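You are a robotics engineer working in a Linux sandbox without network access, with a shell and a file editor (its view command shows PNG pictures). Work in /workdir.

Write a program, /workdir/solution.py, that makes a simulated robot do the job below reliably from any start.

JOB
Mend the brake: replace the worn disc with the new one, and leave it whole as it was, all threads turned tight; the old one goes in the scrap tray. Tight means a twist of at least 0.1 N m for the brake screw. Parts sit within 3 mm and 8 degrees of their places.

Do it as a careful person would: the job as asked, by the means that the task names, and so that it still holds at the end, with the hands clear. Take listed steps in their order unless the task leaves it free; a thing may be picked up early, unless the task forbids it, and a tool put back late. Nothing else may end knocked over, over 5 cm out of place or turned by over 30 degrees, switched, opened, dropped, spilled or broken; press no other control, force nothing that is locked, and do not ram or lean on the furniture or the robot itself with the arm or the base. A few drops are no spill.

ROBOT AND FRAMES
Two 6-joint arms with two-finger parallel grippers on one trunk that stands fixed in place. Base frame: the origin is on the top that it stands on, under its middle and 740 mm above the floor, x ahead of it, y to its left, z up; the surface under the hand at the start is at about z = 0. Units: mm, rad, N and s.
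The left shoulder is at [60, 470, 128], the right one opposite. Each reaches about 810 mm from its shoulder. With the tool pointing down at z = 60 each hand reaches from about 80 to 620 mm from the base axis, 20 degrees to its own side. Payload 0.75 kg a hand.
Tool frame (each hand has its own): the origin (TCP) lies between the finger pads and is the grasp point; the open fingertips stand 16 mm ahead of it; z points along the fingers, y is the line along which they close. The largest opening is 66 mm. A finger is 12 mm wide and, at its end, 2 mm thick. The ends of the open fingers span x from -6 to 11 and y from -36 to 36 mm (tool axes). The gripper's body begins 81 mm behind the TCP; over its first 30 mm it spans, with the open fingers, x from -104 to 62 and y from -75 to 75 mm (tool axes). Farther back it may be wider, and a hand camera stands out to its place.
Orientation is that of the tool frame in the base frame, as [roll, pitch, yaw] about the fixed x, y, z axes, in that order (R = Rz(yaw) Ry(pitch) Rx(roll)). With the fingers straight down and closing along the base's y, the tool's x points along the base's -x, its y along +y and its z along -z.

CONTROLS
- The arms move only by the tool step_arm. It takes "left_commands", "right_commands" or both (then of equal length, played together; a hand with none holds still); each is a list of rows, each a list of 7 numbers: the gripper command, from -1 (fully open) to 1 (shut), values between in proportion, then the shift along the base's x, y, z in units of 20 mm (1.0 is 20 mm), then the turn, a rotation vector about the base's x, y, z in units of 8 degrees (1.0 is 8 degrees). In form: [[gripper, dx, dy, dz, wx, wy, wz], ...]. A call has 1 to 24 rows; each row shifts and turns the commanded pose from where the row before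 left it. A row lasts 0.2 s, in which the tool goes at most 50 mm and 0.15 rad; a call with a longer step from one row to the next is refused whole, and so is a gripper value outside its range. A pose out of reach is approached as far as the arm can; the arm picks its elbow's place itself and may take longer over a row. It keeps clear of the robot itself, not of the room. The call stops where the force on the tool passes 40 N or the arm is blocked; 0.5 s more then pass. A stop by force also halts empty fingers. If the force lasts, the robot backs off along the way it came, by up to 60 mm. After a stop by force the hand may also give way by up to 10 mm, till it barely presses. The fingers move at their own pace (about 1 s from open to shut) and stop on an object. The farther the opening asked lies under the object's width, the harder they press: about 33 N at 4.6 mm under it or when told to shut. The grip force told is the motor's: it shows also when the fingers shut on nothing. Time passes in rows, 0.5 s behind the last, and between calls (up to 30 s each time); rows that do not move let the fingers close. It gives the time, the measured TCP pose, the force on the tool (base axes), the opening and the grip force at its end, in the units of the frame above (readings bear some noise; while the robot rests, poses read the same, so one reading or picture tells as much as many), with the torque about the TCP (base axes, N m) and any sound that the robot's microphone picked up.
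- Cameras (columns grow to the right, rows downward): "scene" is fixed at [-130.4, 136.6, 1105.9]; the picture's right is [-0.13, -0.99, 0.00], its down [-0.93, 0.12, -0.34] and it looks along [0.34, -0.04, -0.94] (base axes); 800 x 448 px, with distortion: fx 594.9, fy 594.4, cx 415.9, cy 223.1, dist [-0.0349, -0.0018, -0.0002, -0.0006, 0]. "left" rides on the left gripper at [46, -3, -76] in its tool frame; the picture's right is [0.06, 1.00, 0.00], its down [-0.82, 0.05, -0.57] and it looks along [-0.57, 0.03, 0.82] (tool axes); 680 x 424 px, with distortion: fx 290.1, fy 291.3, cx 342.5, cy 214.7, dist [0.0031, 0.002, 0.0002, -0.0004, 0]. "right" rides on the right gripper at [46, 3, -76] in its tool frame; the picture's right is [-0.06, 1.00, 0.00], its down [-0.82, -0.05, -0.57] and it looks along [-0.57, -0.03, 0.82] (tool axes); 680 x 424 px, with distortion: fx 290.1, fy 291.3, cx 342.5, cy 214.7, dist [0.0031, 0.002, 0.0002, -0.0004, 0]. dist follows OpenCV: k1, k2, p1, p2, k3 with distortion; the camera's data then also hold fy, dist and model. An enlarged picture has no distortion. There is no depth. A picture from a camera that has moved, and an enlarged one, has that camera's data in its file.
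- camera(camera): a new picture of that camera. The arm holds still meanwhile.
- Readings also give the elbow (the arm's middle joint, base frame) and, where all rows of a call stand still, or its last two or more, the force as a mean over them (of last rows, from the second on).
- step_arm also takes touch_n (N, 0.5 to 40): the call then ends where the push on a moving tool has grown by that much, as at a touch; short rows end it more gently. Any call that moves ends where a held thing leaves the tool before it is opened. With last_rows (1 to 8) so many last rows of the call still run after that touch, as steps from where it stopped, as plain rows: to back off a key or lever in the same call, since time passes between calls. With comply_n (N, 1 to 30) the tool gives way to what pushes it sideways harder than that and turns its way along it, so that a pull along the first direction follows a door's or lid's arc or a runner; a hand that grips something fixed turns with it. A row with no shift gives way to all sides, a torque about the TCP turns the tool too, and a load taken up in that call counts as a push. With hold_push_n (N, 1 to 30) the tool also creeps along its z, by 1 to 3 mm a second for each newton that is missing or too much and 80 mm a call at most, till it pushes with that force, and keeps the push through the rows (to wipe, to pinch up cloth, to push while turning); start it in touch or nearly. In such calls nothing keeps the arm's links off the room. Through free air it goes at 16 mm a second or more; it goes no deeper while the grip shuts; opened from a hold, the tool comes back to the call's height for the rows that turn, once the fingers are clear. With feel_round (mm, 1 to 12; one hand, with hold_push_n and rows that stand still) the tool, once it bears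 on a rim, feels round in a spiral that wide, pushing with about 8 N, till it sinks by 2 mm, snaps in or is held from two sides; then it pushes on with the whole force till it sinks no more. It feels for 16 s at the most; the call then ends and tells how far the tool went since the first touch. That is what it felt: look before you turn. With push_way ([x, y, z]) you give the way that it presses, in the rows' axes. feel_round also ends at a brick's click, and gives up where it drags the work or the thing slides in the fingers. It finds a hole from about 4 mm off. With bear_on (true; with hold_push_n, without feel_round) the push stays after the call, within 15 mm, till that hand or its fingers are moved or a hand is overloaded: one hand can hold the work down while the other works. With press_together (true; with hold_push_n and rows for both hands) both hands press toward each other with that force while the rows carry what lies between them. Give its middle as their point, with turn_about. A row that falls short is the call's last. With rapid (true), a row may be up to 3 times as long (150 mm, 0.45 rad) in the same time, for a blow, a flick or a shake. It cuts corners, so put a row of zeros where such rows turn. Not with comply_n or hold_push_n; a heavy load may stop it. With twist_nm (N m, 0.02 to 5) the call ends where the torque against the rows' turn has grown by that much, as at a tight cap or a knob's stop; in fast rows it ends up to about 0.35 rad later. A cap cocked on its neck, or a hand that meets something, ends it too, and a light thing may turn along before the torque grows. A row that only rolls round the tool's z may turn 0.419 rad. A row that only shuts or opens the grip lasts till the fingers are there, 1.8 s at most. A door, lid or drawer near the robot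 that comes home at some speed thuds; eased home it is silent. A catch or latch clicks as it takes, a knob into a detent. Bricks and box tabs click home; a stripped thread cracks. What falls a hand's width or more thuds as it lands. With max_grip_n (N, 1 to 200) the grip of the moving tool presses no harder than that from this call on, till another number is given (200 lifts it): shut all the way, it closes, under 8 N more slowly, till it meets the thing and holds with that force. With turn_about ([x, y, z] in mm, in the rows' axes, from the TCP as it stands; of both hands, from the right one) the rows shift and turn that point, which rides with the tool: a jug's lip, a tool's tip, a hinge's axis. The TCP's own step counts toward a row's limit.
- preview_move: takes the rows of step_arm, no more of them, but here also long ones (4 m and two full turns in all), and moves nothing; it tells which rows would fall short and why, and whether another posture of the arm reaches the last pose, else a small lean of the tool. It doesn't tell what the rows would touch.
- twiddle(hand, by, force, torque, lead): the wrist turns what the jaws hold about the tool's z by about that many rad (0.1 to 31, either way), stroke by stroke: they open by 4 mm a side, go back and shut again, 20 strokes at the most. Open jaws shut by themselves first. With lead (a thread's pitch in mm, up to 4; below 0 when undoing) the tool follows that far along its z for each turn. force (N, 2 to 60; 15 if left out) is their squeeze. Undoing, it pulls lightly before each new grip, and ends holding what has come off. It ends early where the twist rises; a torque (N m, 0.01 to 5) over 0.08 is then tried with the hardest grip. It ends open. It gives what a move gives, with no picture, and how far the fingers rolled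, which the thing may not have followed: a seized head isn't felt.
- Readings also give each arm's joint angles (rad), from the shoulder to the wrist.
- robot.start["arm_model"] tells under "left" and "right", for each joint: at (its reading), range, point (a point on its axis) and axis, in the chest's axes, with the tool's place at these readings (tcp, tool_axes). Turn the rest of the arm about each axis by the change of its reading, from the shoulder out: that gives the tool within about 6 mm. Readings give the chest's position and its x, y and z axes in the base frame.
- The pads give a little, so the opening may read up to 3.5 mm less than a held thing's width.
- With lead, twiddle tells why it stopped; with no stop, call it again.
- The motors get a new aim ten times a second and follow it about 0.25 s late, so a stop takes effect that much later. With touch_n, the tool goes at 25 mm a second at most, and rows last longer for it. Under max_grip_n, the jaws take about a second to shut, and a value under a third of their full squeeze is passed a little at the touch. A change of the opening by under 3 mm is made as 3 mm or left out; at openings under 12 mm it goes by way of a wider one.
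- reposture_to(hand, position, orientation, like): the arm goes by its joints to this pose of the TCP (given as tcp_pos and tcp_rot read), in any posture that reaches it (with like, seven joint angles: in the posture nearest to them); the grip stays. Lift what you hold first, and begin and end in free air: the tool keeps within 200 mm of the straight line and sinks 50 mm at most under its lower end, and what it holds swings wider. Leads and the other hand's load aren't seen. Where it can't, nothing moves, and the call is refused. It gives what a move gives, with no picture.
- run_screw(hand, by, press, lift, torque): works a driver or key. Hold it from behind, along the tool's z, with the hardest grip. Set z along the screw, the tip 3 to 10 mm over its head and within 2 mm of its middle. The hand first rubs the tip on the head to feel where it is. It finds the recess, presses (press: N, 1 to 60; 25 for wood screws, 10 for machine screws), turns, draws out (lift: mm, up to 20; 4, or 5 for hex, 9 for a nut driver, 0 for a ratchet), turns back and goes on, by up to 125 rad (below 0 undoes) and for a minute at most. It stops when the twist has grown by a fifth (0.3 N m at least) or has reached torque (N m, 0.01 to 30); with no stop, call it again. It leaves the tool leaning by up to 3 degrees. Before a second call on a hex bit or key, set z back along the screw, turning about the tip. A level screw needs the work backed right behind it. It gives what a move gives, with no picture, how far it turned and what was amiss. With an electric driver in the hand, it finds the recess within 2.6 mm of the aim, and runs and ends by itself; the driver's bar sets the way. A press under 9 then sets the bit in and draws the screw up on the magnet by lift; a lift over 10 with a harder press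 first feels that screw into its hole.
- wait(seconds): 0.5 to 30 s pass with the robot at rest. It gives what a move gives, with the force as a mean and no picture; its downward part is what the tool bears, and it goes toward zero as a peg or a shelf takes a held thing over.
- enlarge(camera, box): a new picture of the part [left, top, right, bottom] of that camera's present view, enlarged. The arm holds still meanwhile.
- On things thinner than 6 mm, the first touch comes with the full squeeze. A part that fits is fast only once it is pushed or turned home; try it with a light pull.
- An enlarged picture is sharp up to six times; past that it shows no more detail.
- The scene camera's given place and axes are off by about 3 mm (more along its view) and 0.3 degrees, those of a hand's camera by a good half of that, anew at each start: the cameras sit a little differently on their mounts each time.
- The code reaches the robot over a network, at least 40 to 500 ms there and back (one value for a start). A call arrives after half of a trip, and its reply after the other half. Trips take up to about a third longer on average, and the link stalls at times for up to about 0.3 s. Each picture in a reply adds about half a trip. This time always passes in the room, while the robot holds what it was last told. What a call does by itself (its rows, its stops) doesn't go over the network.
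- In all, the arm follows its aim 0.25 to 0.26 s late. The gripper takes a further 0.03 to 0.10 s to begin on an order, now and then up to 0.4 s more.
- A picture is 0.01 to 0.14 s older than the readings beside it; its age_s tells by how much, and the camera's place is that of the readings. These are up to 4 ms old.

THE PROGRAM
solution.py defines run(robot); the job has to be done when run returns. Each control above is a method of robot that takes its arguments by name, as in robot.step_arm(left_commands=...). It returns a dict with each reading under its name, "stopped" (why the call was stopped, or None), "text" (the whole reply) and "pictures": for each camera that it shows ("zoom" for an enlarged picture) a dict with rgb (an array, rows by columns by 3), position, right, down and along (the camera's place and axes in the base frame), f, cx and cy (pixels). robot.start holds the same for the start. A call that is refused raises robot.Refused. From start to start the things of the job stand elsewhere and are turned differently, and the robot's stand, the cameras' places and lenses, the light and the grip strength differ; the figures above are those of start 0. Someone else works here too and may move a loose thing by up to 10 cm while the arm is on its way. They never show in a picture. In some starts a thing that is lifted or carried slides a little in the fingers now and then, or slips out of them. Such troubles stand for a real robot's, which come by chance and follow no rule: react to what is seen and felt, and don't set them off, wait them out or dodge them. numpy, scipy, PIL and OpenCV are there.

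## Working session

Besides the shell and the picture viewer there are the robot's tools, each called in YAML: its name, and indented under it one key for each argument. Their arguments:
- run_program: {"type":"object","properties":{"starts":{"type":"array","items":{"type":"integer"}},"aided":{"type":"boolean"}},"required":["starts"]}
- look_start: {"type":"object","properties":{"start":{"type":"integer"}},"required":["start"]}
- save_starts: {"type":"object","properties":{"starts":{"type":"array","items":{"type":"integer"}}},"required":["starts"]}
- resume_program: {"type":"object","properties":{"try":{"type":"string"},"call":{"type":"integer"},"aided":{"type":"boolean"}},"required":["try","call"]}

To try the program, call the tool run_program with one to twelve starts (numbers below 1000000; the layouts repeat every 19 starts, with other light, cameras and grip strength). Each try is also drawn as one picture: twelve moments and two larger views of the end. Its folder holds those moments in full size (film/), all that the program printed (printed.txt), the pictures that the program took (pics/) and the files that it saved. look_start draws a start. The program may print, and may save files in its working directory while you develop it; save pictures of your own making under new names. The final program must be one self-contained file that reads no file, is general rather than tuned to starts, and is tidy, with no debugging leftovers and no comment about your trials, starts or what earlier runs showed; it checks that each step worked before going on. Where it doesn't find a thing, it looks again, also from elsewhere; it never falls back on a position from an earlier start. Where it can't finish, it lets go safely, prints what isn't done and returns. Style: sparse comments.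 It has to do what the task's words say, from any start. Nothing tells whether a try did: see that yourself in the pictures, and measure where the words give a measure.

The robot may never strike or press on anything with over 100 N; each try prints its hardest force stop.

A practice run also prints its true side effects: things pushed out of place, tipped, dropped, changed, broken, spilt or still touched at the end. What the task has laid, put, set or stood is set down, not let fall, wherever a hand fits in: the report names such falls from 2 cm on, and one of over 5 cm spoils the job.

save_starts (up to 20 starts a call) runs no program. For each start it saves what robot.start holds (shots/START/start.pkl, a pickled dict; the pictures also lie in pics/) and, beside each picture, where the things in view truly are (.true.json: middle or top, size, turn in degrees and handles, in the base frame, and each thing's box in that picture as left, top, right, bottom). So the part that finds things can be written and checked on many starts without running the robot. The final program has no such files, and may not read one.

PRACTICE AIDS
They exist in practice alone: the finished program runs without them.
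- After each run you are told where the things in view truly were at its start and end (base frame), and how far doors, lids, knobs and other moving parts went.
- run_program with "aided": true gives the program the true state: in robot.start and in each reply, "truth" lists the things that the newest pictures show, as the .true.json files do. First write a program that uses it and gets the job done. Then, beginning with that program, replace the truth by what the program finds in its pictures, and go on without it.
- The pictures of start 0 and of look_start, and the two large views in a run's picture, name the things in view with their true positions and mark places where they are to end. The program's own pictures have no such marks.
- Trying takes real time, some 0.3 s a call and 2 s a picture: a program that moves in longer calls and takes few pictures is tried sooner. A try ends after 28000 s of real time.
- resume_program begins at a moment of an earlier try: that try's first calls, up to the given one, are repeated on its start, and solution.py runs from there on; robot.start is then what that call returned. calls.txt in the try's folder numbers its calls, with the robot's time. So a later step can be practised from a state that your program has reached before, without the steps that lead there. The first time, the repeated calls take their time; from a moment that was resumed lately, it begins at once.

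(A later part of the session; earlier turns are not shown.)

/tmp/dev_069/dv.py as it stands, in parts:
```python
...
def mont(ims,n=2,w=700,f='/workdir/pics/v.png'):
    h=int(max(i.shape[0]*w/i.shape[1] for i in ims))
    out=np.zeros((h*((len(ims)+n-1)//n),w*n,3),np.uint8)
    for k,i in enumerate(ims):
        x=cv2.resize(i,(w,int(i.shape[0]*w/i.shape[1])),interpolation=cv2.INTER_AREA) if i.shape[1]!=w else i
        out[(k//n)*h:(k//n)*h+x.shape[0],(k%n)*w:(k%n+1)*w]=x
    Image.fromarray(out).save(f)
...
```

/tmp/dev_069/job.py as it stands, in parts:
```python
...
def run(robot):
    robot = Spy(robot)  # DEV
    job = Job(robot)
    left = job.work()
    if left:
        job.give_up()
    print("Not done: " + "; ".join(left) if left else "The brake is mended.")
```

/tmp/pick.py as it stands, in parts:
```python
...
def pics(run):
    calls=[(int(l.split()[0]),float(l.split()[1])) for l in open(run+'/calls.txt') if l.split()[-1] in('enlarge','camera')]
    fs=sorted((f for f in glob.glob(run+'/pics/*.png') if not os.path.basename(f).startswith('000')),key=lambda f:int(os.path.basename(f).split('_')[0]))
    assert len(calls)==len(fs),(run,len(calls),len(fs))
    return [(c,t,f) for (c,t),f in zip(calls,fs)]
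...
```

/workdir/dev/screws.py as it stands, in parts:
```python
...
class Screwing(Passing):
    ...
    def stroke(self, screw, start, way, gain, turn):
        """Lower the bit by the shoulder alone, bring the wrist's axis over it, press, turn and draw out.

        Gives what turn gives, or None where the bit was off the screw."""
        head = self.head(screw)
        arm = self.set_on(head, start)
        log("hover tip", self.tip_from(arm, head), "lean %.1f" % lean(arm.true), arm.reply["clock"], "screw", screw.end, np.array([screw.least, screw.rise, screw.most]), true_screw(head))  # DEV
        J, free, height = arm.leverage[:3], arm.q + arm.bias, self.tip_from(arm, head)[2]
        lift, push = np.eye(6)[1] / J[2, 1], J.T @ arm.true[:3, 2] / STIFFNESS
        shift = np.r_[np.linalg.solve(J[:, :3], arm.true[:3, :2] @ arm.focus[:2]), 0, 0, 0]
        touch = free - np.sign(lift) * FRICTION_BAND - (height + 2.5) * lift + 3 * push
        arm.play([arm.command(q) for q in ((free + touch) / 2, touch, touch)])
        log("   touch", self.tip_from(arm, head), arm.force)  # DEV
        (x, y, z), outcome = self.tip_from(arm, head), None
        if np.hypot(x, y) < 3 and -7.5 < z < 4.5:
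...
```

```bash
cd /workdir; grep -v 'File "\|^    [a-z~^]' runs/072_start105/log.txt | sed -n 8,24p | cut -c1-220; grep -n "" runs/072_start105/moves.txt | sed -n 1,400p | tail -22 | cut -c1-250
```

```text
saved step1 at 20 t 30.8
  driver 0.92 93 1 [-112.41   -1.2   102.46    0.27   -0.32   82.13] roll 3 w 65.9 41.4
pick right [ 15. -51.] 31.114270192715146 -0.35825054490826336 3.8636144776241297
  driver 0.93 96 1 [-112.44   -1.16  102.04    0.25   -0.33   81.79] roll 5 w 65.9 41.4
  driver 0.91 106 1 [-112.47   -0.18   79.1    -1.69   -0.01   50.15] roll 0 w 31.0 43.6
       unsettled [-3.67 -0.29 -2.35] [ 0.35 -0.66  0.24]
  gripping [-3.67 -0.29 -2.35] [ 0.35 -0.66  0.24] [12.1 -7.2 17.9]
  deeper [-2.66 -2.08 -2.26] [-0.27 -0.14  0.49] [ 9.  -2.  14.8] 25.8 q1 1.291
  driver 0.93 110 1 [-108.29    3.03   50.21    1.46    0.53   17.68] roll 1 w 23.8 52.6
TROUBLE undoing the screws the driver slipped out of the hand 54.9
Traceback (most recent call last):
<run_path>.Failed: the driver slipped out of the hand
  fit motor 0.82 367 [134.98  48.06  89.83] [29.97  0.02 -0.17] [-0.62 -0.03  0.02]
  fit driver 0.86 144 [-106.23 -297.03   29.34] [-1.    1.04  5.34] [-0.86  0.31 14.13]
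5:l 16.8 c-q [ -6.94 -13.53   0.8   -3.05  -0.75  -0.47] q [  71.2 -393.  1625.7   33.1 1952.9  102.1] bias [  0. -10.  -6.   0.  -2.   0.] F [ 3.4 -0.8  3.3] tip [281.18 449.08 311.25] w 65.9
6:l 17.7 c-q [ -5.57 -11.86   0.29  -3.85  -0.54   1.72] q [  66.8 -395.2 1627.8   32.9 1953.1   98.7] bias [  0. -10.  -6.   0.  -2.   0.] F [ 3.5 -1.3  3.4] tip [280.57 450.13 311.15] w 65.9
7:r 23.2 c-q [ -1.9    1.12 -29.47   5.27   2.53  -3.97] q [1283.5  341.8 1212.3  251.4 1483.7  -13. ] bias [  0. -10.  -6.   0.  -2.   0.] F [-2.9 -8.2 -3.3] tip [144.16   4.69 187.03] w 65.9
8:r 24.1 c-q [ -2.33   5.4  -31.6    4.64   8.58  -5.22] q [1283.2  350.2 1208.4  253.6 1479.4  -14.7] bias [  0. -10.  -6.   0.  -2.   0.] F [-1.9 -5.5 -1.5] tip [144.53   6.9  184.43] w 65.9
9:r 29.9 c-q [  1.32 -10.21  -2.86  -4.35   2.5    7.76] q [ 134.1 -400.1 1634.2  -59.3 1929.9   87.2] bias [  0. -10.  -6.   0.  -2.   0.] F [3.  1.1 3.3] tip [ 280.89 -450.37  311.01] w 65.9
10:r 30.8 c-q [ 0.84 -7.09 -2.43 -1.8  -0.07  9.95] q [ 135.1 -400.  1634.   -63.2 1933.5   87.6] bias [  0. -10.  -6.   0.  -2.   0.] F [ 2.3 -0.4  1.4] tip [ 280.24 -451.05  311.04] w 65.9
11:r 39.9 c-q [ 2.97 -1.88 -2.93 10.13  3.35 -2.48] q [1133.1 -287.  2306.3  685.8 1614.8 -736.7] bias [  0. -10.  -6.   0.  -2.   0.] F [0.4 0.3 2.1] tip [   4.15 -258.52  162.18] w 65.9
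12:r 41.4 c-q [ -0.23   3.65   6.9    7.4   -5.5  -15.04] q [ 1139.2   -33.3  2464.2   728.1  1325.2 -1019.7] bias [  0. -10.  -6.   0.  -2.   0.] F [1.2 0.6 2.2] tip [   2.93 -256.4    63.57] w 65.9
13:r 43.6 c-q [  2.97   1.4    2.6    8.62  -4.51 -11.22] q [ 1178.8   -12.2  2584.8   877.1  1193.4 -1134. ] bias [ 0.   -8.7  -2.44  1.68 -2.44 -4.1 ] F [1.6 1.7 2.5] tip [ -20.2  -260.68   41.88] w 31.0
14:r 45.2 c-q [  5.87   2.81   2.95   9.94  -3.33 -12.47] q [ 1261.7    38.5  2613.7   974.8  1110.2 -1182.1] bias [-0.73 -8.7  -2.02  3.18 -2.31 -5.02] F [1.7 1.2 2.3] tip [ -38.47 -257.82   26.4 ] w 31.0
15:r 46.2 c-q [ 10.33   3.6   -1.84  10.81  -3.7  -10.89] q [ 1264.8    50.3  2613.5   982.9  1112.1 -1192. ] bias [-0.01 -8.25 -2.02  4.6  -1.76 -6.08] F [ 4.1 -3.5  9.3] tip [ -40.11 -258.03   25.29] w 30.6
16:r 47.2 c-q [ 32.86   6.56  -2.26  14.41 -21.22  -2.04] q [ 1266.4    58.3  2613.8   993.8  1111.5 -1195.5] bias [ 2.16 -8.83 -1.97  5.71 -2.34 -5.48] F [12.1 -7.2 17.9] tip [ -41.15 -257.15   24.59] w 29.6
17:r 48.6 c-q [ 7.64  5.94 -1.77  7.27 -2.03 -5.22] q [ 1291.6    58.9  2613.3  1001.   1092.3 -1192.3] bias [ 2.16 -8.83 -1.97  5.71 -2.34 -5.48] F [ 5.47 -2.13  8.33] tip [ -44.54 -256.57   22.26] w 26.2
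18:r 49.6 c-q [ 19.23   6.36   5.12  12.23 -11.73 -12.81] q [ 1291.4    60.4  2620.7  1023.5  1085.  -1207.7] bias [ 2.16 -8.83 -1.97  5.71 -2.34 -5.48] F [ 9.  -2.  14.8] tip [ -45.44 -255.01   21.88] w 25.8
19:r 50.8 c-q [18.48  4.2  -0.67 -2.86 -7.32  1.56] q [ 1292.2    62.5  2626.5  1038.6  1080.6 -1222.1] bias [ 2.16 -8.83 -1.97  5.71 -2.34 -5.48] F [ 7.96 -0.68 11.91] tip [ -46.37 -254.57   21.36] w 23.8
20:r 52.6 c-q [ -2.6  -10.63 -13.6    3.4    4.14   9.91] q [ 1296.9  -114.1  2602.9   954.2  1177.5 -1039.5] bias [ 2.16 -9.64 -2.67 10.86  0.87 -5.49] F [-1.4  1.1 -5.1] tip [ -48.14 -256.53   62.19] w 23.8
21:r 54.9 c-q [0. 0. 0. 0. 0. 0.] q [1293.  -381.9 2432.1  840.1 1436.6 -624.7] bias [ 2.16 -5.88 -5.91 12.05 -0.22 -1.25] F [-0.7 -0.1  1.1] tip [ -46.77 -255.78  157.78] w 0.0
22:r 56.0 c-q [-0.8  -0.25  0.77  1.33 -0.55  0.22] q [1293.8 -381.6 2431.4  838.8 1437.2 -624.9] bias [ 2.16 -5.06 -4.83  4.58 -2.19 -1.25] F [-0.49 -1.14  0.95] tip [ -46.79 -255.91  157.76] w 10.1
23:r 58.2 c-q [-8.16  0.7  -4.86 -5.56  1.64 -4.83] q [ 922.2 -352.2 2155.2  710.7 1862.9 -682.8] bias [ 2.16 -5.06 -4.83  4.58 -2.19 -1.25] F [-3.9 -2.5 -2.6] tip [  42.18 -264.87  229.61] w 10.1
24:r 62.9 c-q [-8.58 -4.4  -3.93 -2.92 -9.99 10.78] q [ 144.  -400.9 1638.   -58.9 1942.8   83.4] bias [-0.05 -5.06 -3.24  1.8  -1.61 -0.76] F [-1.4  0.  -3.7] tip [ 277.25 -448.56  310.12] w 10.1
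25:r 63.8 c-q [ 0.44 -5.06 -3.18  0.84 -0.57 -0.68] q [ 143.5 -400.9 1638.   -58.  1941.7   83.3] bias [-0.05 -5.06 -3.24  1.8  -1.61 -0.76] F [1.7 1.8 3.2] tip [ 277.47 -448.44  310.14] w 10.1
26:r 64.7 c-q [-7.03 -1.88 -3.94  0.21 -1.54  5.48] q [ 138.4 -399.3 1636.7  -63.9 1932.5   92.7] bias [-0.05 -5.06 -3.24  1.8  -1.61 -0.76] F [-0.6 -0.3  2.4] tip [ 280.17 -450.45  310.12] w 10.1
```

```bash
cd /workdir; grep "held\|TURNED" runs/072_start99/log.txt | tail -8 | cut -c1-150; grep -n "^r \(33[5-9]\|3[4-9][0-9]\|40[0-9]\)\." runs/072_start99/moves.txt | sed 's/c-q.* q \[/q [/; s/bias.*F/F/' | cut -c1-200; grep -n "405.0" -B3 runs/072_start99/calls.txt | cut -c1-200 | head; cat /tmp/pick.py; for r in runs/072*; do echo $r $(grep held $r/log.txt | awk '{gsub(/[][]/," "); printf "%.0f ", $5}' ); done | cut -c1-260
```

```text
TURNED -1 0.75 tip [ 0.43 -0.59 -1.41] F [ 0.4 -7.3 12.6] tw 0.06 roll -2.89 w 22.2 True None 287.1
    held [  1.09   0.23 132.5    5.4   -0.06  18.08] roll -9
TURNED -1 0.75 tip [-0.18  0.13 -1.39] F [ 1.2 -4.1 17.2] tw 0.06 roll -2.90 w 22.2 True None 299.9
    held [  2.38   0.42 132.5    5.27  -0.13  18.04] roll -11
    held [  3.06  -0.47 131.93   5.49  -0.18  17.45] roll -11
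TURNED -1 0.5 tip [ 0.29  0.61 -0.48] F [ 2.3 -5.2 18.2] tw 0.01 roll -2.89 w 22.2 True None 324.5
    held [  3.17   0.43 131.73   5.57  -0.08  17.25] roll -10
TURNED -1 0.5 tip [ 1.1   0.88 -1.76] F [ 1.2 -5.9 15. ] tw 0.06 roll -2.90 w 22.2 True None 341.3
169:r 336.6 q [1319.2  392.4 1022.3  129.4 1782.8 2885.6] F [ 1.7 -4.  18.2] tip [151.1   -5.77 219.37] w 22.2
170:r 341.3 q [ 1320.2   395.7  1019.9   132.2  1782.9 -2895.7] F [ 1.2 -5.9 15. ] tip [150.24  -4.87 218.7 ] w 22.2
171:r 342.3 q [ 1321.    386.8  1019.9   129.7  1776.  -2825.9] F [ 0.6  2.  -3.1] tip [150.54  -4.26 222.7 ] w 22.2
172:r 343.2 q [ 1320.9   376.1  1019.4   130.4  1769.2 -2826.2] F [1.8 6.4 0.1] tip [150.49  -3.71 227.84] w 22.2
173:r 348.7 q [ 468.6 -148.7 1399.2   28.1 1912.6 -859.4] F [4.2 3.7 4.4] tip [ 329.19 -316.1   314.96] w 22.2
174:r 351.7 q [  61.5 -419.6 1644.5  -28.7 1938.8   75.4] F [4.3 0.8 2.9] tip [ 280.33 -448.89  314.11] w 22.2
175:r 352.5 q [  55.5 -419.  1644.8  -27.1 1943.8   77.8] F [0.4 0.4 2.8] tip [ 279.36 -449.91  313.87] w 22.2
203:r 405.0 q [ 429.  -279.9 1647.2  131.8 1553.  -725.3] F [ 0.6 -0.2  0.6] tip [ 344.38 -297.41  290.26] w 0.0
204:r 406.0 q [ 428.2 -280.3 1647.5  135.  1553.2 -726.9] F [-1.27 -0.38 -0.78] tip [ 344.07 -297.07  290.39] w 10.0
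205:r 408.2 q [ 355.1 -232.6 1179.9  166.1 1961.3 -725.8] F [-5.1 -0.9 -7.9] tip [ 319.99 -326.31  406.34] w 10.0
252-252 399.7 s step_arm
253-253 400.9 s step_arm
254-254 401.7 s step_arm
255:255 405.0 s step_arm
import re,glob,os
def pics(run):
    calls=[(int(l.split()[0]),float(l.split()[1])) for l in open(run+'/calls.txt') if l.split()[-1] in('enlarge','camera')]
    fs=sorted((f for f in glob.glob(run+'/pics/*.png') if not os.path.basename(f).startswith('000')),key=lambda f:int(os.path.basename(f).split('_')[0]))
    assert len(calls)==len(fs),(run,len(calls),len(fs))
    return [(c,t,f) for (c,t),f in zip(calls,fs)]
def last_pic(run,step):
    m=re.search(r'saved %s at (\d+)'%step,open(run+'/log.txt').read())
    if not m: return None
    return [f for c,t,f in pics(run) if c<=int(m.group(1))][-1]
if __name__=='__main__':
    for r in sorted(glob.glob('/workdir/runs/06[56]_start*')): print(r[-11:],[ (last_pic(r,s) or '')[-12:] for s in('step4','step7')])
runs/072_start101 4 4 4 4 4 4 4 3 4 4 3 4 4 4 4 3 3 3 4 3 3 5 5 5 4 4 4 4 4 4 4 4 4 3 4 4 3
runs/072_start102 2 2 2 2 2 5 5 4 4 4 4 4 4 4 4 4 4 4 4 4 3 3 3 7 6 5 5 5 5 5 5 5 5 5 5 5 5 4 4 4
runs/072_start104 3 3 3 3 3 3 3 3 3 3 6 6 6 6 6 6 6 6 6 5 6 6 5 2 2 3 2 2 2 0 -1 -1 -2 -2 -2 2 2 2 2 2
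runs/072_start105
runs/072_start107 4 4 4 4 5 5 5 5 5 4 5 5 5 5 4 4 5 5 6 6 5 4 4 4 4 4 3 3 3 4 4 4 3 4 4 3
runs/072_start112 4 5 5 5 4 4 4 4 4 4 4 4 4 5 4 4 4 4 4 4 4 4 4 3 3 3 3 3 3 5 4 4 4 4 4 5
runs/072_start119 4 4 4 4 4 4 4 3 4 4 3 4 3 4 3 4 3 3 3 3 3 3 3 3 3 3 3 3 3 3 3 3 3 3 2
runs/072_start95 5 4 5 4 4 4 4 4 4 4 4 4 4 4 4 4 4 4 4 4 4 3 2 3 3 2 2 2 3 2 2 2 2 2 2 2 2 2 2 2
runs/072_start96 3 3 3 3 3 3 3 3 3 3 4 4 4 3 3 4 4 4 4 4 4 4 4 4 4 4 4 4 4 4 4 3 4 4 3 4 4 4 4 4 4 4 4 4 4 4 4 4 4 4 4 4 4 4 1 1 1 1 1 1 1 1 1 1 1 2 2 2
runs/072_start97 3 3 3 3 3 3 3 3 3 3 3 3 3 3 3 3 3 3 3 3 3 3 3 3 3 3 3 3 3 3 3 3 3 3 2
runs/072_start98 5 5 5 4 4 4 3 3 3 3 3 3 3 3 3 3 3 3 3 3 3 3 4 4 6 6 5 3 4 4 4 4 4 4 3 4 4 3
runs/072_start99 6 6 6 6 6 6 6 6 6 6 6 7 6 6 5 5 5 5 6
```

```bash
cd /workdir; grep "hover tip\|touch\|TURNED\|RISE\|TROUBLE" runs/072_start96/log.txt | cut -c1-150 | sed -n 2,75p | sed 's/hover tip/H/; s/screw //; s/  */ /g'
```

```text
H [-0.26 0.3 8.66] lean 0.3 131.0 1 [0. 0. 0.] ([259.0, -26.0, 96.0], -100.0, 0)
 touch [-0.05 0.98 -1.47] [-2.5 -4.7 3.1]
TURNED -1 0.75 tip [ 1.98 3.44 -1.14] F [-1.9 -5.3 16.7] tw 0.07 roll -2.89 w 22.3 True None 137.7
H [-0.18 -0.6 6.19] lean 0.7 144.3 1 [0. 0.75 0.93] ([259.0, -26.0, 97.0], -134.0, 0)
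 touch [-1.22 -2. 1. ] [-0.1 -1.8 8. ]
TURNED -1 0.75 tip [0.5 1.91 1.74] F [-2.7 -5. 13.8] tw 0.07 roll -2.89 w 22.3 True None 150.9
H [-0.25 -0.69 8.09] lean 1.2 159.0 1 [0. 1.5 1.86] ([259.0, -26.0, 98.0], -164.0, 0)
 touch [-0.87 -0.06 1.59] [-2.8 -4.8 4.3]
TURNED -1 0.75 tip [-0.51 0.37 2.14] F [-3.4 -7. 15.2] tw 0.11 roll -2.89 w 22.4 True None 165.6
H [-0.22 0.04 7.56] lean 1.1 172.0 1 [0. 2.25 2.79] ([259.0, -26.0, 99.0], 165.0, 0)
 touch [ 0.31 1.18 -0.4 ] [ 3.4 5.9 12.4]
TURNED -1 0.75 tip [0.88 1.09 0.42] F [-1. -3.1 10.7] tw 0.15 roll -2.90 w 22.3 True None 178.7
H [-0.72 0.45 8.27] lean 1.5 184.4 1 [0. 3. 3.72] ([259.0, -26.0, 100.0], 132.0, 0)
 touch [0.53 1.11 1.4 ] [-1.9 -2.3 5. ]
TURNED -1 0.75 tip [0.79 1.94 0.61] F [-2.9 -8.4 14.3] tw 0.10 roll -2.89 w 22.3 True None 191.1
RISE 4.70 reckoned 3.75 ([259.0, -26.0, 100.0], 38.0, 0) 197.5
H [ 0.32 -0.25 8.32] lean 1.8 207.1 1 [3.5 4. 4. ] ([259.0, -26.0, 100.0], 38.0, 0)
 touch [-1.43 -1.37 0.17] [-0.7 -0.6 9.1]
TURNED -1 0.5 tip [0.13 1.18 0.13] F [-3. -5.2 13.7] tw 0.10 roll -2.90 w 22.3 True None 216.3
H [-0.53 -0.48 6.73] lean 1.4 225.3 1 [3.5 4. 4. ] ([259.0, -26.0, 100.0], -179.0, 0)
 touch [-1.53 -1.14 1.19] [-3.4 -8.1 4.3]
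TURNED -1 0.5 tip [ 0.4 1.28 -0.06] F [-2.6 -6.8 16.5] tw 0.09 roll -2.90 w 22.3 True None 234.4
H [-0.35 -0.62 7.64] lean 0.2 253.2 -1 [0. 0. 0.] ([248.0, -93.0, 96.0], -99.0, 0)
 touch [-0.47 -1.24 -0.56] [-2.7 -6.4 3.5]
TURNED -1 0.75 tip [-0.71 0.67 -0.74] F [-2.8 -5.9 16.8] tw 0.08 roll -2.89 w 22.3 True None 259.8
H [-0.21 0.18 8.47] lean 0.1 266.2 -1 [0. 0.75 0.93] ([248.0, -93.0, 97.0], -140.0, 0)
 touch [-0.56 -0.87 -0.37] [-3. -7.2 3.9]
TURNED -1 0.75 tip [-0.57 0.74 -0.74] F [-2.7 -5.9 14.2] tw 0.08 roll -2.90 w 22.3 True None 272.8
H [0.58 0.52 8.01] lean 0.6 280.0 -1 [0. 1.5 1.86] ([248.0, -93.0, 98.0], 130.0, 0)
 touch [-0.26 -0.57 -0.24] [-1.8 -3.9 5. ]
TURNED -1 0.75 tip [-0.57 0.15 -1.23] F [-1.3 -3.2 17.3] tw 0.07 roll -2.89 w 22.3 True None 286.6
H [-0. 0.23 7.62] lean 0.8 292.2 -1 [0. 2.25 2.79] ([248.0, -93.0, 98.0], 40.0, 0)
 touch [-0.34 -0.97 -1.03] [-3.5 -6.8 3.5]
TURNED -1 0.75 tip [-0.51 -0.27 -1.17] F [ 0.6 1.5 20.5] tw 0.14 roll -2.90 w 22.3 True None 298.8
H [0.23 0.62 8.22] lean 0.5 306.9 -1 [0. 3. 3.72] ([248.0, -93.0, 99.0], -50.0, 0)
 touch [-0.24 -0.29 0.18] [-2.2 -6.3 5.2]
TURNED -1 0.75 tip [ 0.93 2.35 -0.28] F [-0.8 -2.1 16.9] tw 0.10 roll -2.90 w 22.3 True None 313.5
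RISE 3.69 reckoned 3.75 ([248.0, -93.0, 100.0], -139.0, 0) 319.7
H [ 0.81 -0.2 8.73] lean 0.4 328.7 -1 [2.49 3.69 4. ] ([248.0, -93.0, 100.0], -139.0, 0)
 touch [ 1.3 -0.29 6.47] [-2.5 -6.4 13.1]
H [ 0.56 -0.05 8.8 ] lean 0.3 332.8 -1 [2.49 3.69 4. ] ([248.0, -93.0, 100.0], -138.0, 0)
 touch [0.46 0.36 6.24] [-2.6 -4. 15.7]
H [-0.13 -1.03 6.56] lean 0.6 339.4 -1 [2.49 3.69 4. ] ([248.0, -93.0, 100.0], -140.0, 0)
 touch [ 0.22 -0.68 5.83] [-4. -6.9 10. ]
H [ 0.23 -0.31 6.27] lean 0.6 346.9 -1 [2.49 3.69 4. ] ([248.0, -93.0, 100.0], -140.0, 0)
 touch [1.09 0.08 5.91] [-3.3 -6. 11.3]
H [ 0.23 -0.71 8.01] lean 0.4 352.7 -1 [2.49 3.69 4. ] ([248.0, -93.0, 100.0], -140.0, 0)
 touch [-0.16 -0.99 5.75] [-1.6 -2.3 15.1]
TROUBLE undoing the screws the bit does not stay on a 354.9
RISE 3.50 reckoned 3.69 ([248.0, -93.0, 100.0], -140.0, 0) 366.9
H [0.48 0.38 6.16] lean 0.6 375.5 -1 [2.3 3.5 4. ] ([248.0, -93.0, 100.0], -140.0, 0)
 touch [0.68 0.5 6.08] [-2.2 -4.1 14.4]
H [-0.29 -0.79 8.49] lean 0.8 379.7 -1 [2.3 3.5 4. ] ([248.0, -93.0, 100.0], -141.0, 0)
 touch [-1.16 -1.19 2.79] [-3. -5.5 10.7]
TURNED -1 0.5 tip [1.3 2.34 2.48] F [-3.4 -6.8 17.3] tw 0.12 roll -2.90 w 22.3 True None 388.8
H [-1.05 -0.06 6.78] lean 0.4 396.8 -1 [2.3 4. 4. ] ([248.0, -93.0, 100.0], 48.0, 0)
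 touch [-1.33 0.31 5.46] [-3.3 -4.9 12.7]
H [-0.02 0.17 6.91] lean 0.2 402.8 -1 [2.3 4. 4. ] ([248.0, -93.0, 100.0], 47.0, 0)
 touch [0.17 0.55 5.6 ] [-3.9 -5.7 11.4]
H [-0.69 -0.19 7.07] lean 0.5 407.0 -1 [2.3 4. 4. ] ([248.0, -93.0, 100.0], 47.0, 0)
 touch [0.68 1.06 3.09] [-1. -1.9 8.3]
TURNED -1 0.5 tip [-2.06 -1.3 2.87] F [-0.8 -1.8 21. ] tw 0.10 roll -2.90 w 22.3 True None 416.0
H [-0. -0.64 6.74] lean 0.4 421.2 -1 [2.3 4. 4. ] ([248.0, -93.0, 100.0], -147.0, 0)
 touch [ 0.48 -0.16 5.75] [-2.6 -3.2 12. ]
H [ 0.14 -0.24 7.1 ] lean 0.3 427.0 -1 [2.3 4. 4. ] ([248.0, -93.0, 100.0], -148.0, 0)
 touch [-0.14 -0.41 5.99] [-0.4 0.3 16.4]
H [-0.12 0.23 9.22] lean 0.7 431.1 -1 [2.3 4. 4. ] ([248.0, -93.0, 100.0], -150.0, 0)
 touch [0.16 1.19 5.82] [-1.2 -2.6 11.9]
RISE 4.20 reckoned 4.00 ([248.0, -93.0, 100.0], -148.0, 0) 438.4
H [-0.38 -0.37 7.94] lean 0.6 448.0 -1 [3. 4. 4.] ([248.0, -93.0, 100.0], -147.0, 0)
 touch [0.02 0.96 5.75] [-2. -2.9 11. ]
H [ 0.71 -0.33 7.33] lean 0.2 453.0 -1 [3. 4. 4.] ([248.0, -93.0, 100.0], -146.0, 0)
 touch [ 0.8 -0.12 5.64] [-2.1 -4.4 10.7]
TROUBLE undoing the screws the bit does not stay on a 455.2
```

```bash
cd /workdir; awk '/^  driver/{t=$NF} t>300 && t<345' runs/072_start96/log.txt | grep "driver\|held\|motor" | cut -c1-130 | sed 's/  */ /g' | head -40; echo; awk '/^  driver/{t=$NF} t>560 && t<625' runs/072_start96/log.txt | grep "held\|touch\|TURNED\|RISE" | cut -c1-130 | sed 's/  */ /g' | head -30
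```

```text
 driver 0.95 80 1 [ 3.3 -0.7 131.69 4.21 0.26 17.2 ] roll -1 w 22.3 303.2
 held [ 4.47 -0.63 131.7 4.16 0.25 17.2 ] roll 10
 fit motor 0.84 739 [256.36 -59.94 89.99] [ 0.07 0.19 -0.01] [-0.03 0.05 -0.01]
 fit motor 0.76 590 [257.59 -58.25 89.35] [ 1.29 1.87 -0.65] [-0.23 -0.27 0.17]
 driver 0.91 141 3 [ 5.84 -0.71 132.14 3.84 0.38 17.66] roll -1 w 22.3 325.9
 held [ 5.85 -0.73 132.14 3.84 0.37 17.66] roll 11
 fit motor 0.69 283 [256.53 -60.2 89.07] [ 0.23 -0.08 -0.93] [0.12 0.68 0.07]
 driver 0.91 97 1 [ 6.48 -0.43 130.58 4.37 0.43 16.1 ] roll 0 w 22.3 327.5
 held [ 6.45 -0.45 131. 4.24 0.4 16.52] roll 10
 fit motor 0.71 402 [256.12 -60.16 89.96] [-0.17 -0.04 -0.04] [-0.09 0.01 -0.05]
 fit motor 0.70 395 [256.12 -60. 89.45] [-0.17 0.12 -0.55] [-0.11 0.12 -0.05]
 driver 0.88 97 1 [ 6.24 -0.43 130.32 4.42 0.41 15.84] roll -0 w 22.3 331.7
 held [ 6.21 -0.43 131. 4.22 0.39 16.52] roll 11
 fit motor 0.71 409 [256.38 -59.68 90.02] [0.09 0.44 0.02] [-0.02 -0.04 -0.02]
 fit motor 0.70 404 [256.37 -59.74 90.18] [0.07 0.38 0.18] [-0.03 -0.1 -0.02]
 driver 0.92 103 1 [ 6.19 -0.47 130.23 4.42 0.4 15.75] roll 0 w 22.3 335.8
 held [ 6.12 -0.5 131. 4.2 0.4 16.52] roll 11
 fit motor 0.69 408 [256.48 -60.18 90.01] [ 0.18 -0.06 0.01] [-0.03 0. 0.04]
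 fit motor 0.70 411 [256.47 -60.2 90.06] [ 0.17 -0.07 0.06] [-0.05 -0.01 0.04]
 driver 0.87 97 1 [ 6.51 -0.52 130.53 4.38 0.42 16.05] roll 0 w 22.3 342.4
 held [ 6.4 -0.52 131. 4.23 0.4 16.53] roll 10
 fit motor 0.70 413 [256.46 -60.21 89.99] [ 0.17 -0.09 -0.01] [-0. 0.01 0.01]
 fit motor 0.70 412 [256.46 -60.17 89.88] [ 0.17 -0.05 -0.12] [-0.01 0.05 0. ]

 held [ 6.68 -0.45 131. 4.23 0.39 16.53] roll 10
 touch [0.35 0.39 5.93] [-3.2 -6.9 13.4]
RISE 4.16 reckoned 4.00 ([248.0, -93.0, 100.0], 122.0, 0) 582.0
 held [ 6.09 -0.58 132.07 3.91 0.39 17.59] roll 11
 held [ 6.8 -0.45 130.99 4.3 0.41 16.53] roll 10
 touch [-1.34 -1.33 0.6 ] [-3. -4.9 8.8]
TURNED -1 0.5 tip [1.41 3.15 0.28] F [-1.1 -4.2 17. ] tw 0.09 roll -2.90 w 22.3 True None 603.3
 held [ 4.1 -0.04 131. 4.13 0.41 16.5 ] roll 10
 touch [-1.58 -1.13 0.29] [-2.4 -4.4 8. ]
TURNED -1 0.5 tip [0.72 1.17 0.07] F [-1.2 -4.3 17.4] tw 0.05 roll -2.90 w 22.3 True None 620.8
```

```bash
cd /workdir; python - <<'E'
import sys; sys.path.insert(0,'/tmp')
from pick import pics
p=[(c,t,f) for c,t,f in pics('runs/072_start96') if 300<t<333 or 588<t<597]
for x in p: print(x)
import subprocess
subprocess.run(['python','dev/mont.py','3']+[f for c,t,f in p if 'zoom' in f][:9])
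E
cat dev/mont.py | head -20
```

```text
(199, 303.3, 'runs/072_start96/pics/231_zoom.png')
(210, 319.8, 'runs/072_start96/pics/243_zoom.png')
(213, 326.0, 'runs/072_start96/pics/247_zoom.png')
(214, 326.1, 'runs/072_start96/pics/248_right.png')
(216, 327.6, 'runs/072_start96/pics/250_zoom.png')
(221, 331.8, 'runs/072_start96/pics/255_zoom.png')
(453, 588.1, 'runs/072_start96/pics/495_zoom.png')
(454, 588.3, 'runs/072_start96/pics/496_right.png')
(456, 589.9, 'runs/072_start96/pics/498_zoom.png')
import sys,glob
from PIL import Image,ImageDraw
fs=[]
for a in sys.argv[2:]: fs+=sorted(glob.glob(a))
n=int(sys.argv[1]); w=1500//n if n>1 else 1200; 
ims=[Image.open(f).convert('RGB') for f in fs]
h=int(w*424/680)
im=Image.new('RGB',(w*n,h*((len(fs)+n-1)//n)))
for i,(f,x) in enumerate(zip(fs,ims)):
    s=min(w/x.width,h/x.height)
    x=x.resize((int(x.width*s),int(x.height*s)),Image.LANCZOS);ImageDraw.Draw(x).text((3,3),f.split('/')[-1],fill=(255,255,0))
    im.paste(x,((i%n)*w,(i//n)*h))
im.save('/workdir/pics/v.png')
```

View /workdir/pics/v.png

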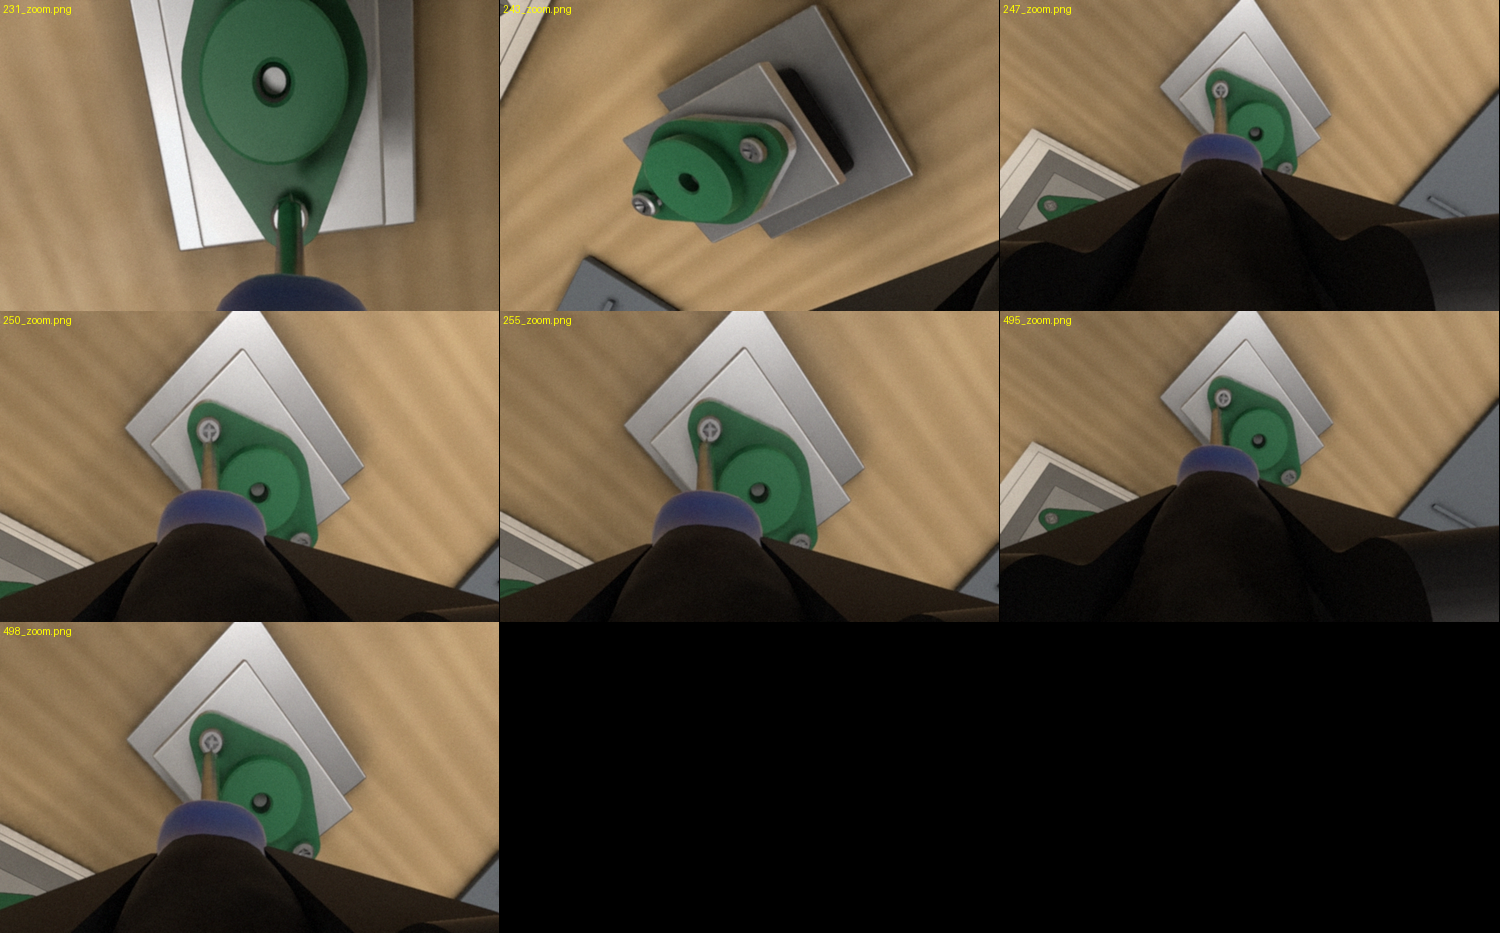

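```bash
cd /workdir; sed -n 1,100p dev/v_core.py | grep -v '^$'; cat dev/x29.py
```

```text
from contextlib import suppress
from copy import copy
from itertools import islice, product
import cv2
import numpy as np
from scipy.spatial import ConvexHull
from scipy.spatial.transform import Rotation
# ---------------------------------------------------------------- geometry
UP = np.array([0.0, 0.0, 1.0])
def pose(p=(0, 0, 0), R=None):
    T = np.eye(4)
    T[:3, 3] = p
    if R is not None:
        T[:3, :3] = R
    return T
def rot(v):
    return Rotation.from_rotvec(v).as_matrix()
def rotvec(R):
    return Rotation.from_matrix(R[:3, :3]).as_rotvec()
def flat(x, y, z, yaw=0.0):
    return pose((x, y, z), rot((0, 0, yaw)))
def inv(T):
    return pose(-T[:3, :3].T @ T[:3, 3], T[:3, :3].T)
def apply(T, X):
    return np.asarray(X, float) @ T[:3, :3].T + T[:3, 3]
def unit(v):
    return v / (np.linalg.norm(v, axis=-1, keepdims=True) + 1e-12)
def wrap(a, period=2 * np.pi):
    return (a + period / 2) % period - period / 2
def raised(T, by):
    return pose(by * UP) @ T
def backed(T, by):
    return T @ pose(-by * UP)
def rolled(T, by):
    return T @ flat(0, 0, 0, by)
def spun(T, point, by):
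    """T turned about the vertical through a point of its own."""
    at = pose(apply(T, point))
    return at @ flat(0, 0, 0, by) @ inv(at) @ T
def facing(T, way):
    """T turned about its own z till its x points along way as nearly as it can."""
    x, y, _ = way @ T[:3, :3]
    return rolled(T, np.arctan2(y, x))
def heading(T):
    return np.arctan2(T[1, 0], T[0, 0])
def lean(T):
    return np.degrees(np.arccos(min(1.0, abs(T[2, 2]))))
# ---------------------------------------------------------------- shapes
def circle(r, z, x=0.0, y=0.0, n=48):
    a = np.arange(n) * 2 * np.pi / n
    return np.c_[x + r * np.cos(a), y + r * np.sin(a), np.full(n, z)]
def oblong(a, b, z):
    return np.array([[a, b, z], [-a, b, z], [-a, -b, z], [a, -b, z]], float)
class Solid:
    """A convex piece: it gives an outline and hides what lies behind it."""
    def __init__(self, name, points, weight=1.0):
        hull = ConvexHull(np.vstack(points))
        self.name, self.weight = name, weight


def run(robot):
    job = load(robot, "066_start67/step4", 299)
    for arm in job.arms:
        arm.reposture(arm.q + DROOP)
    FIRST[0] = 3
    job.steps = job.steps[:7]
    print(job.work())
```

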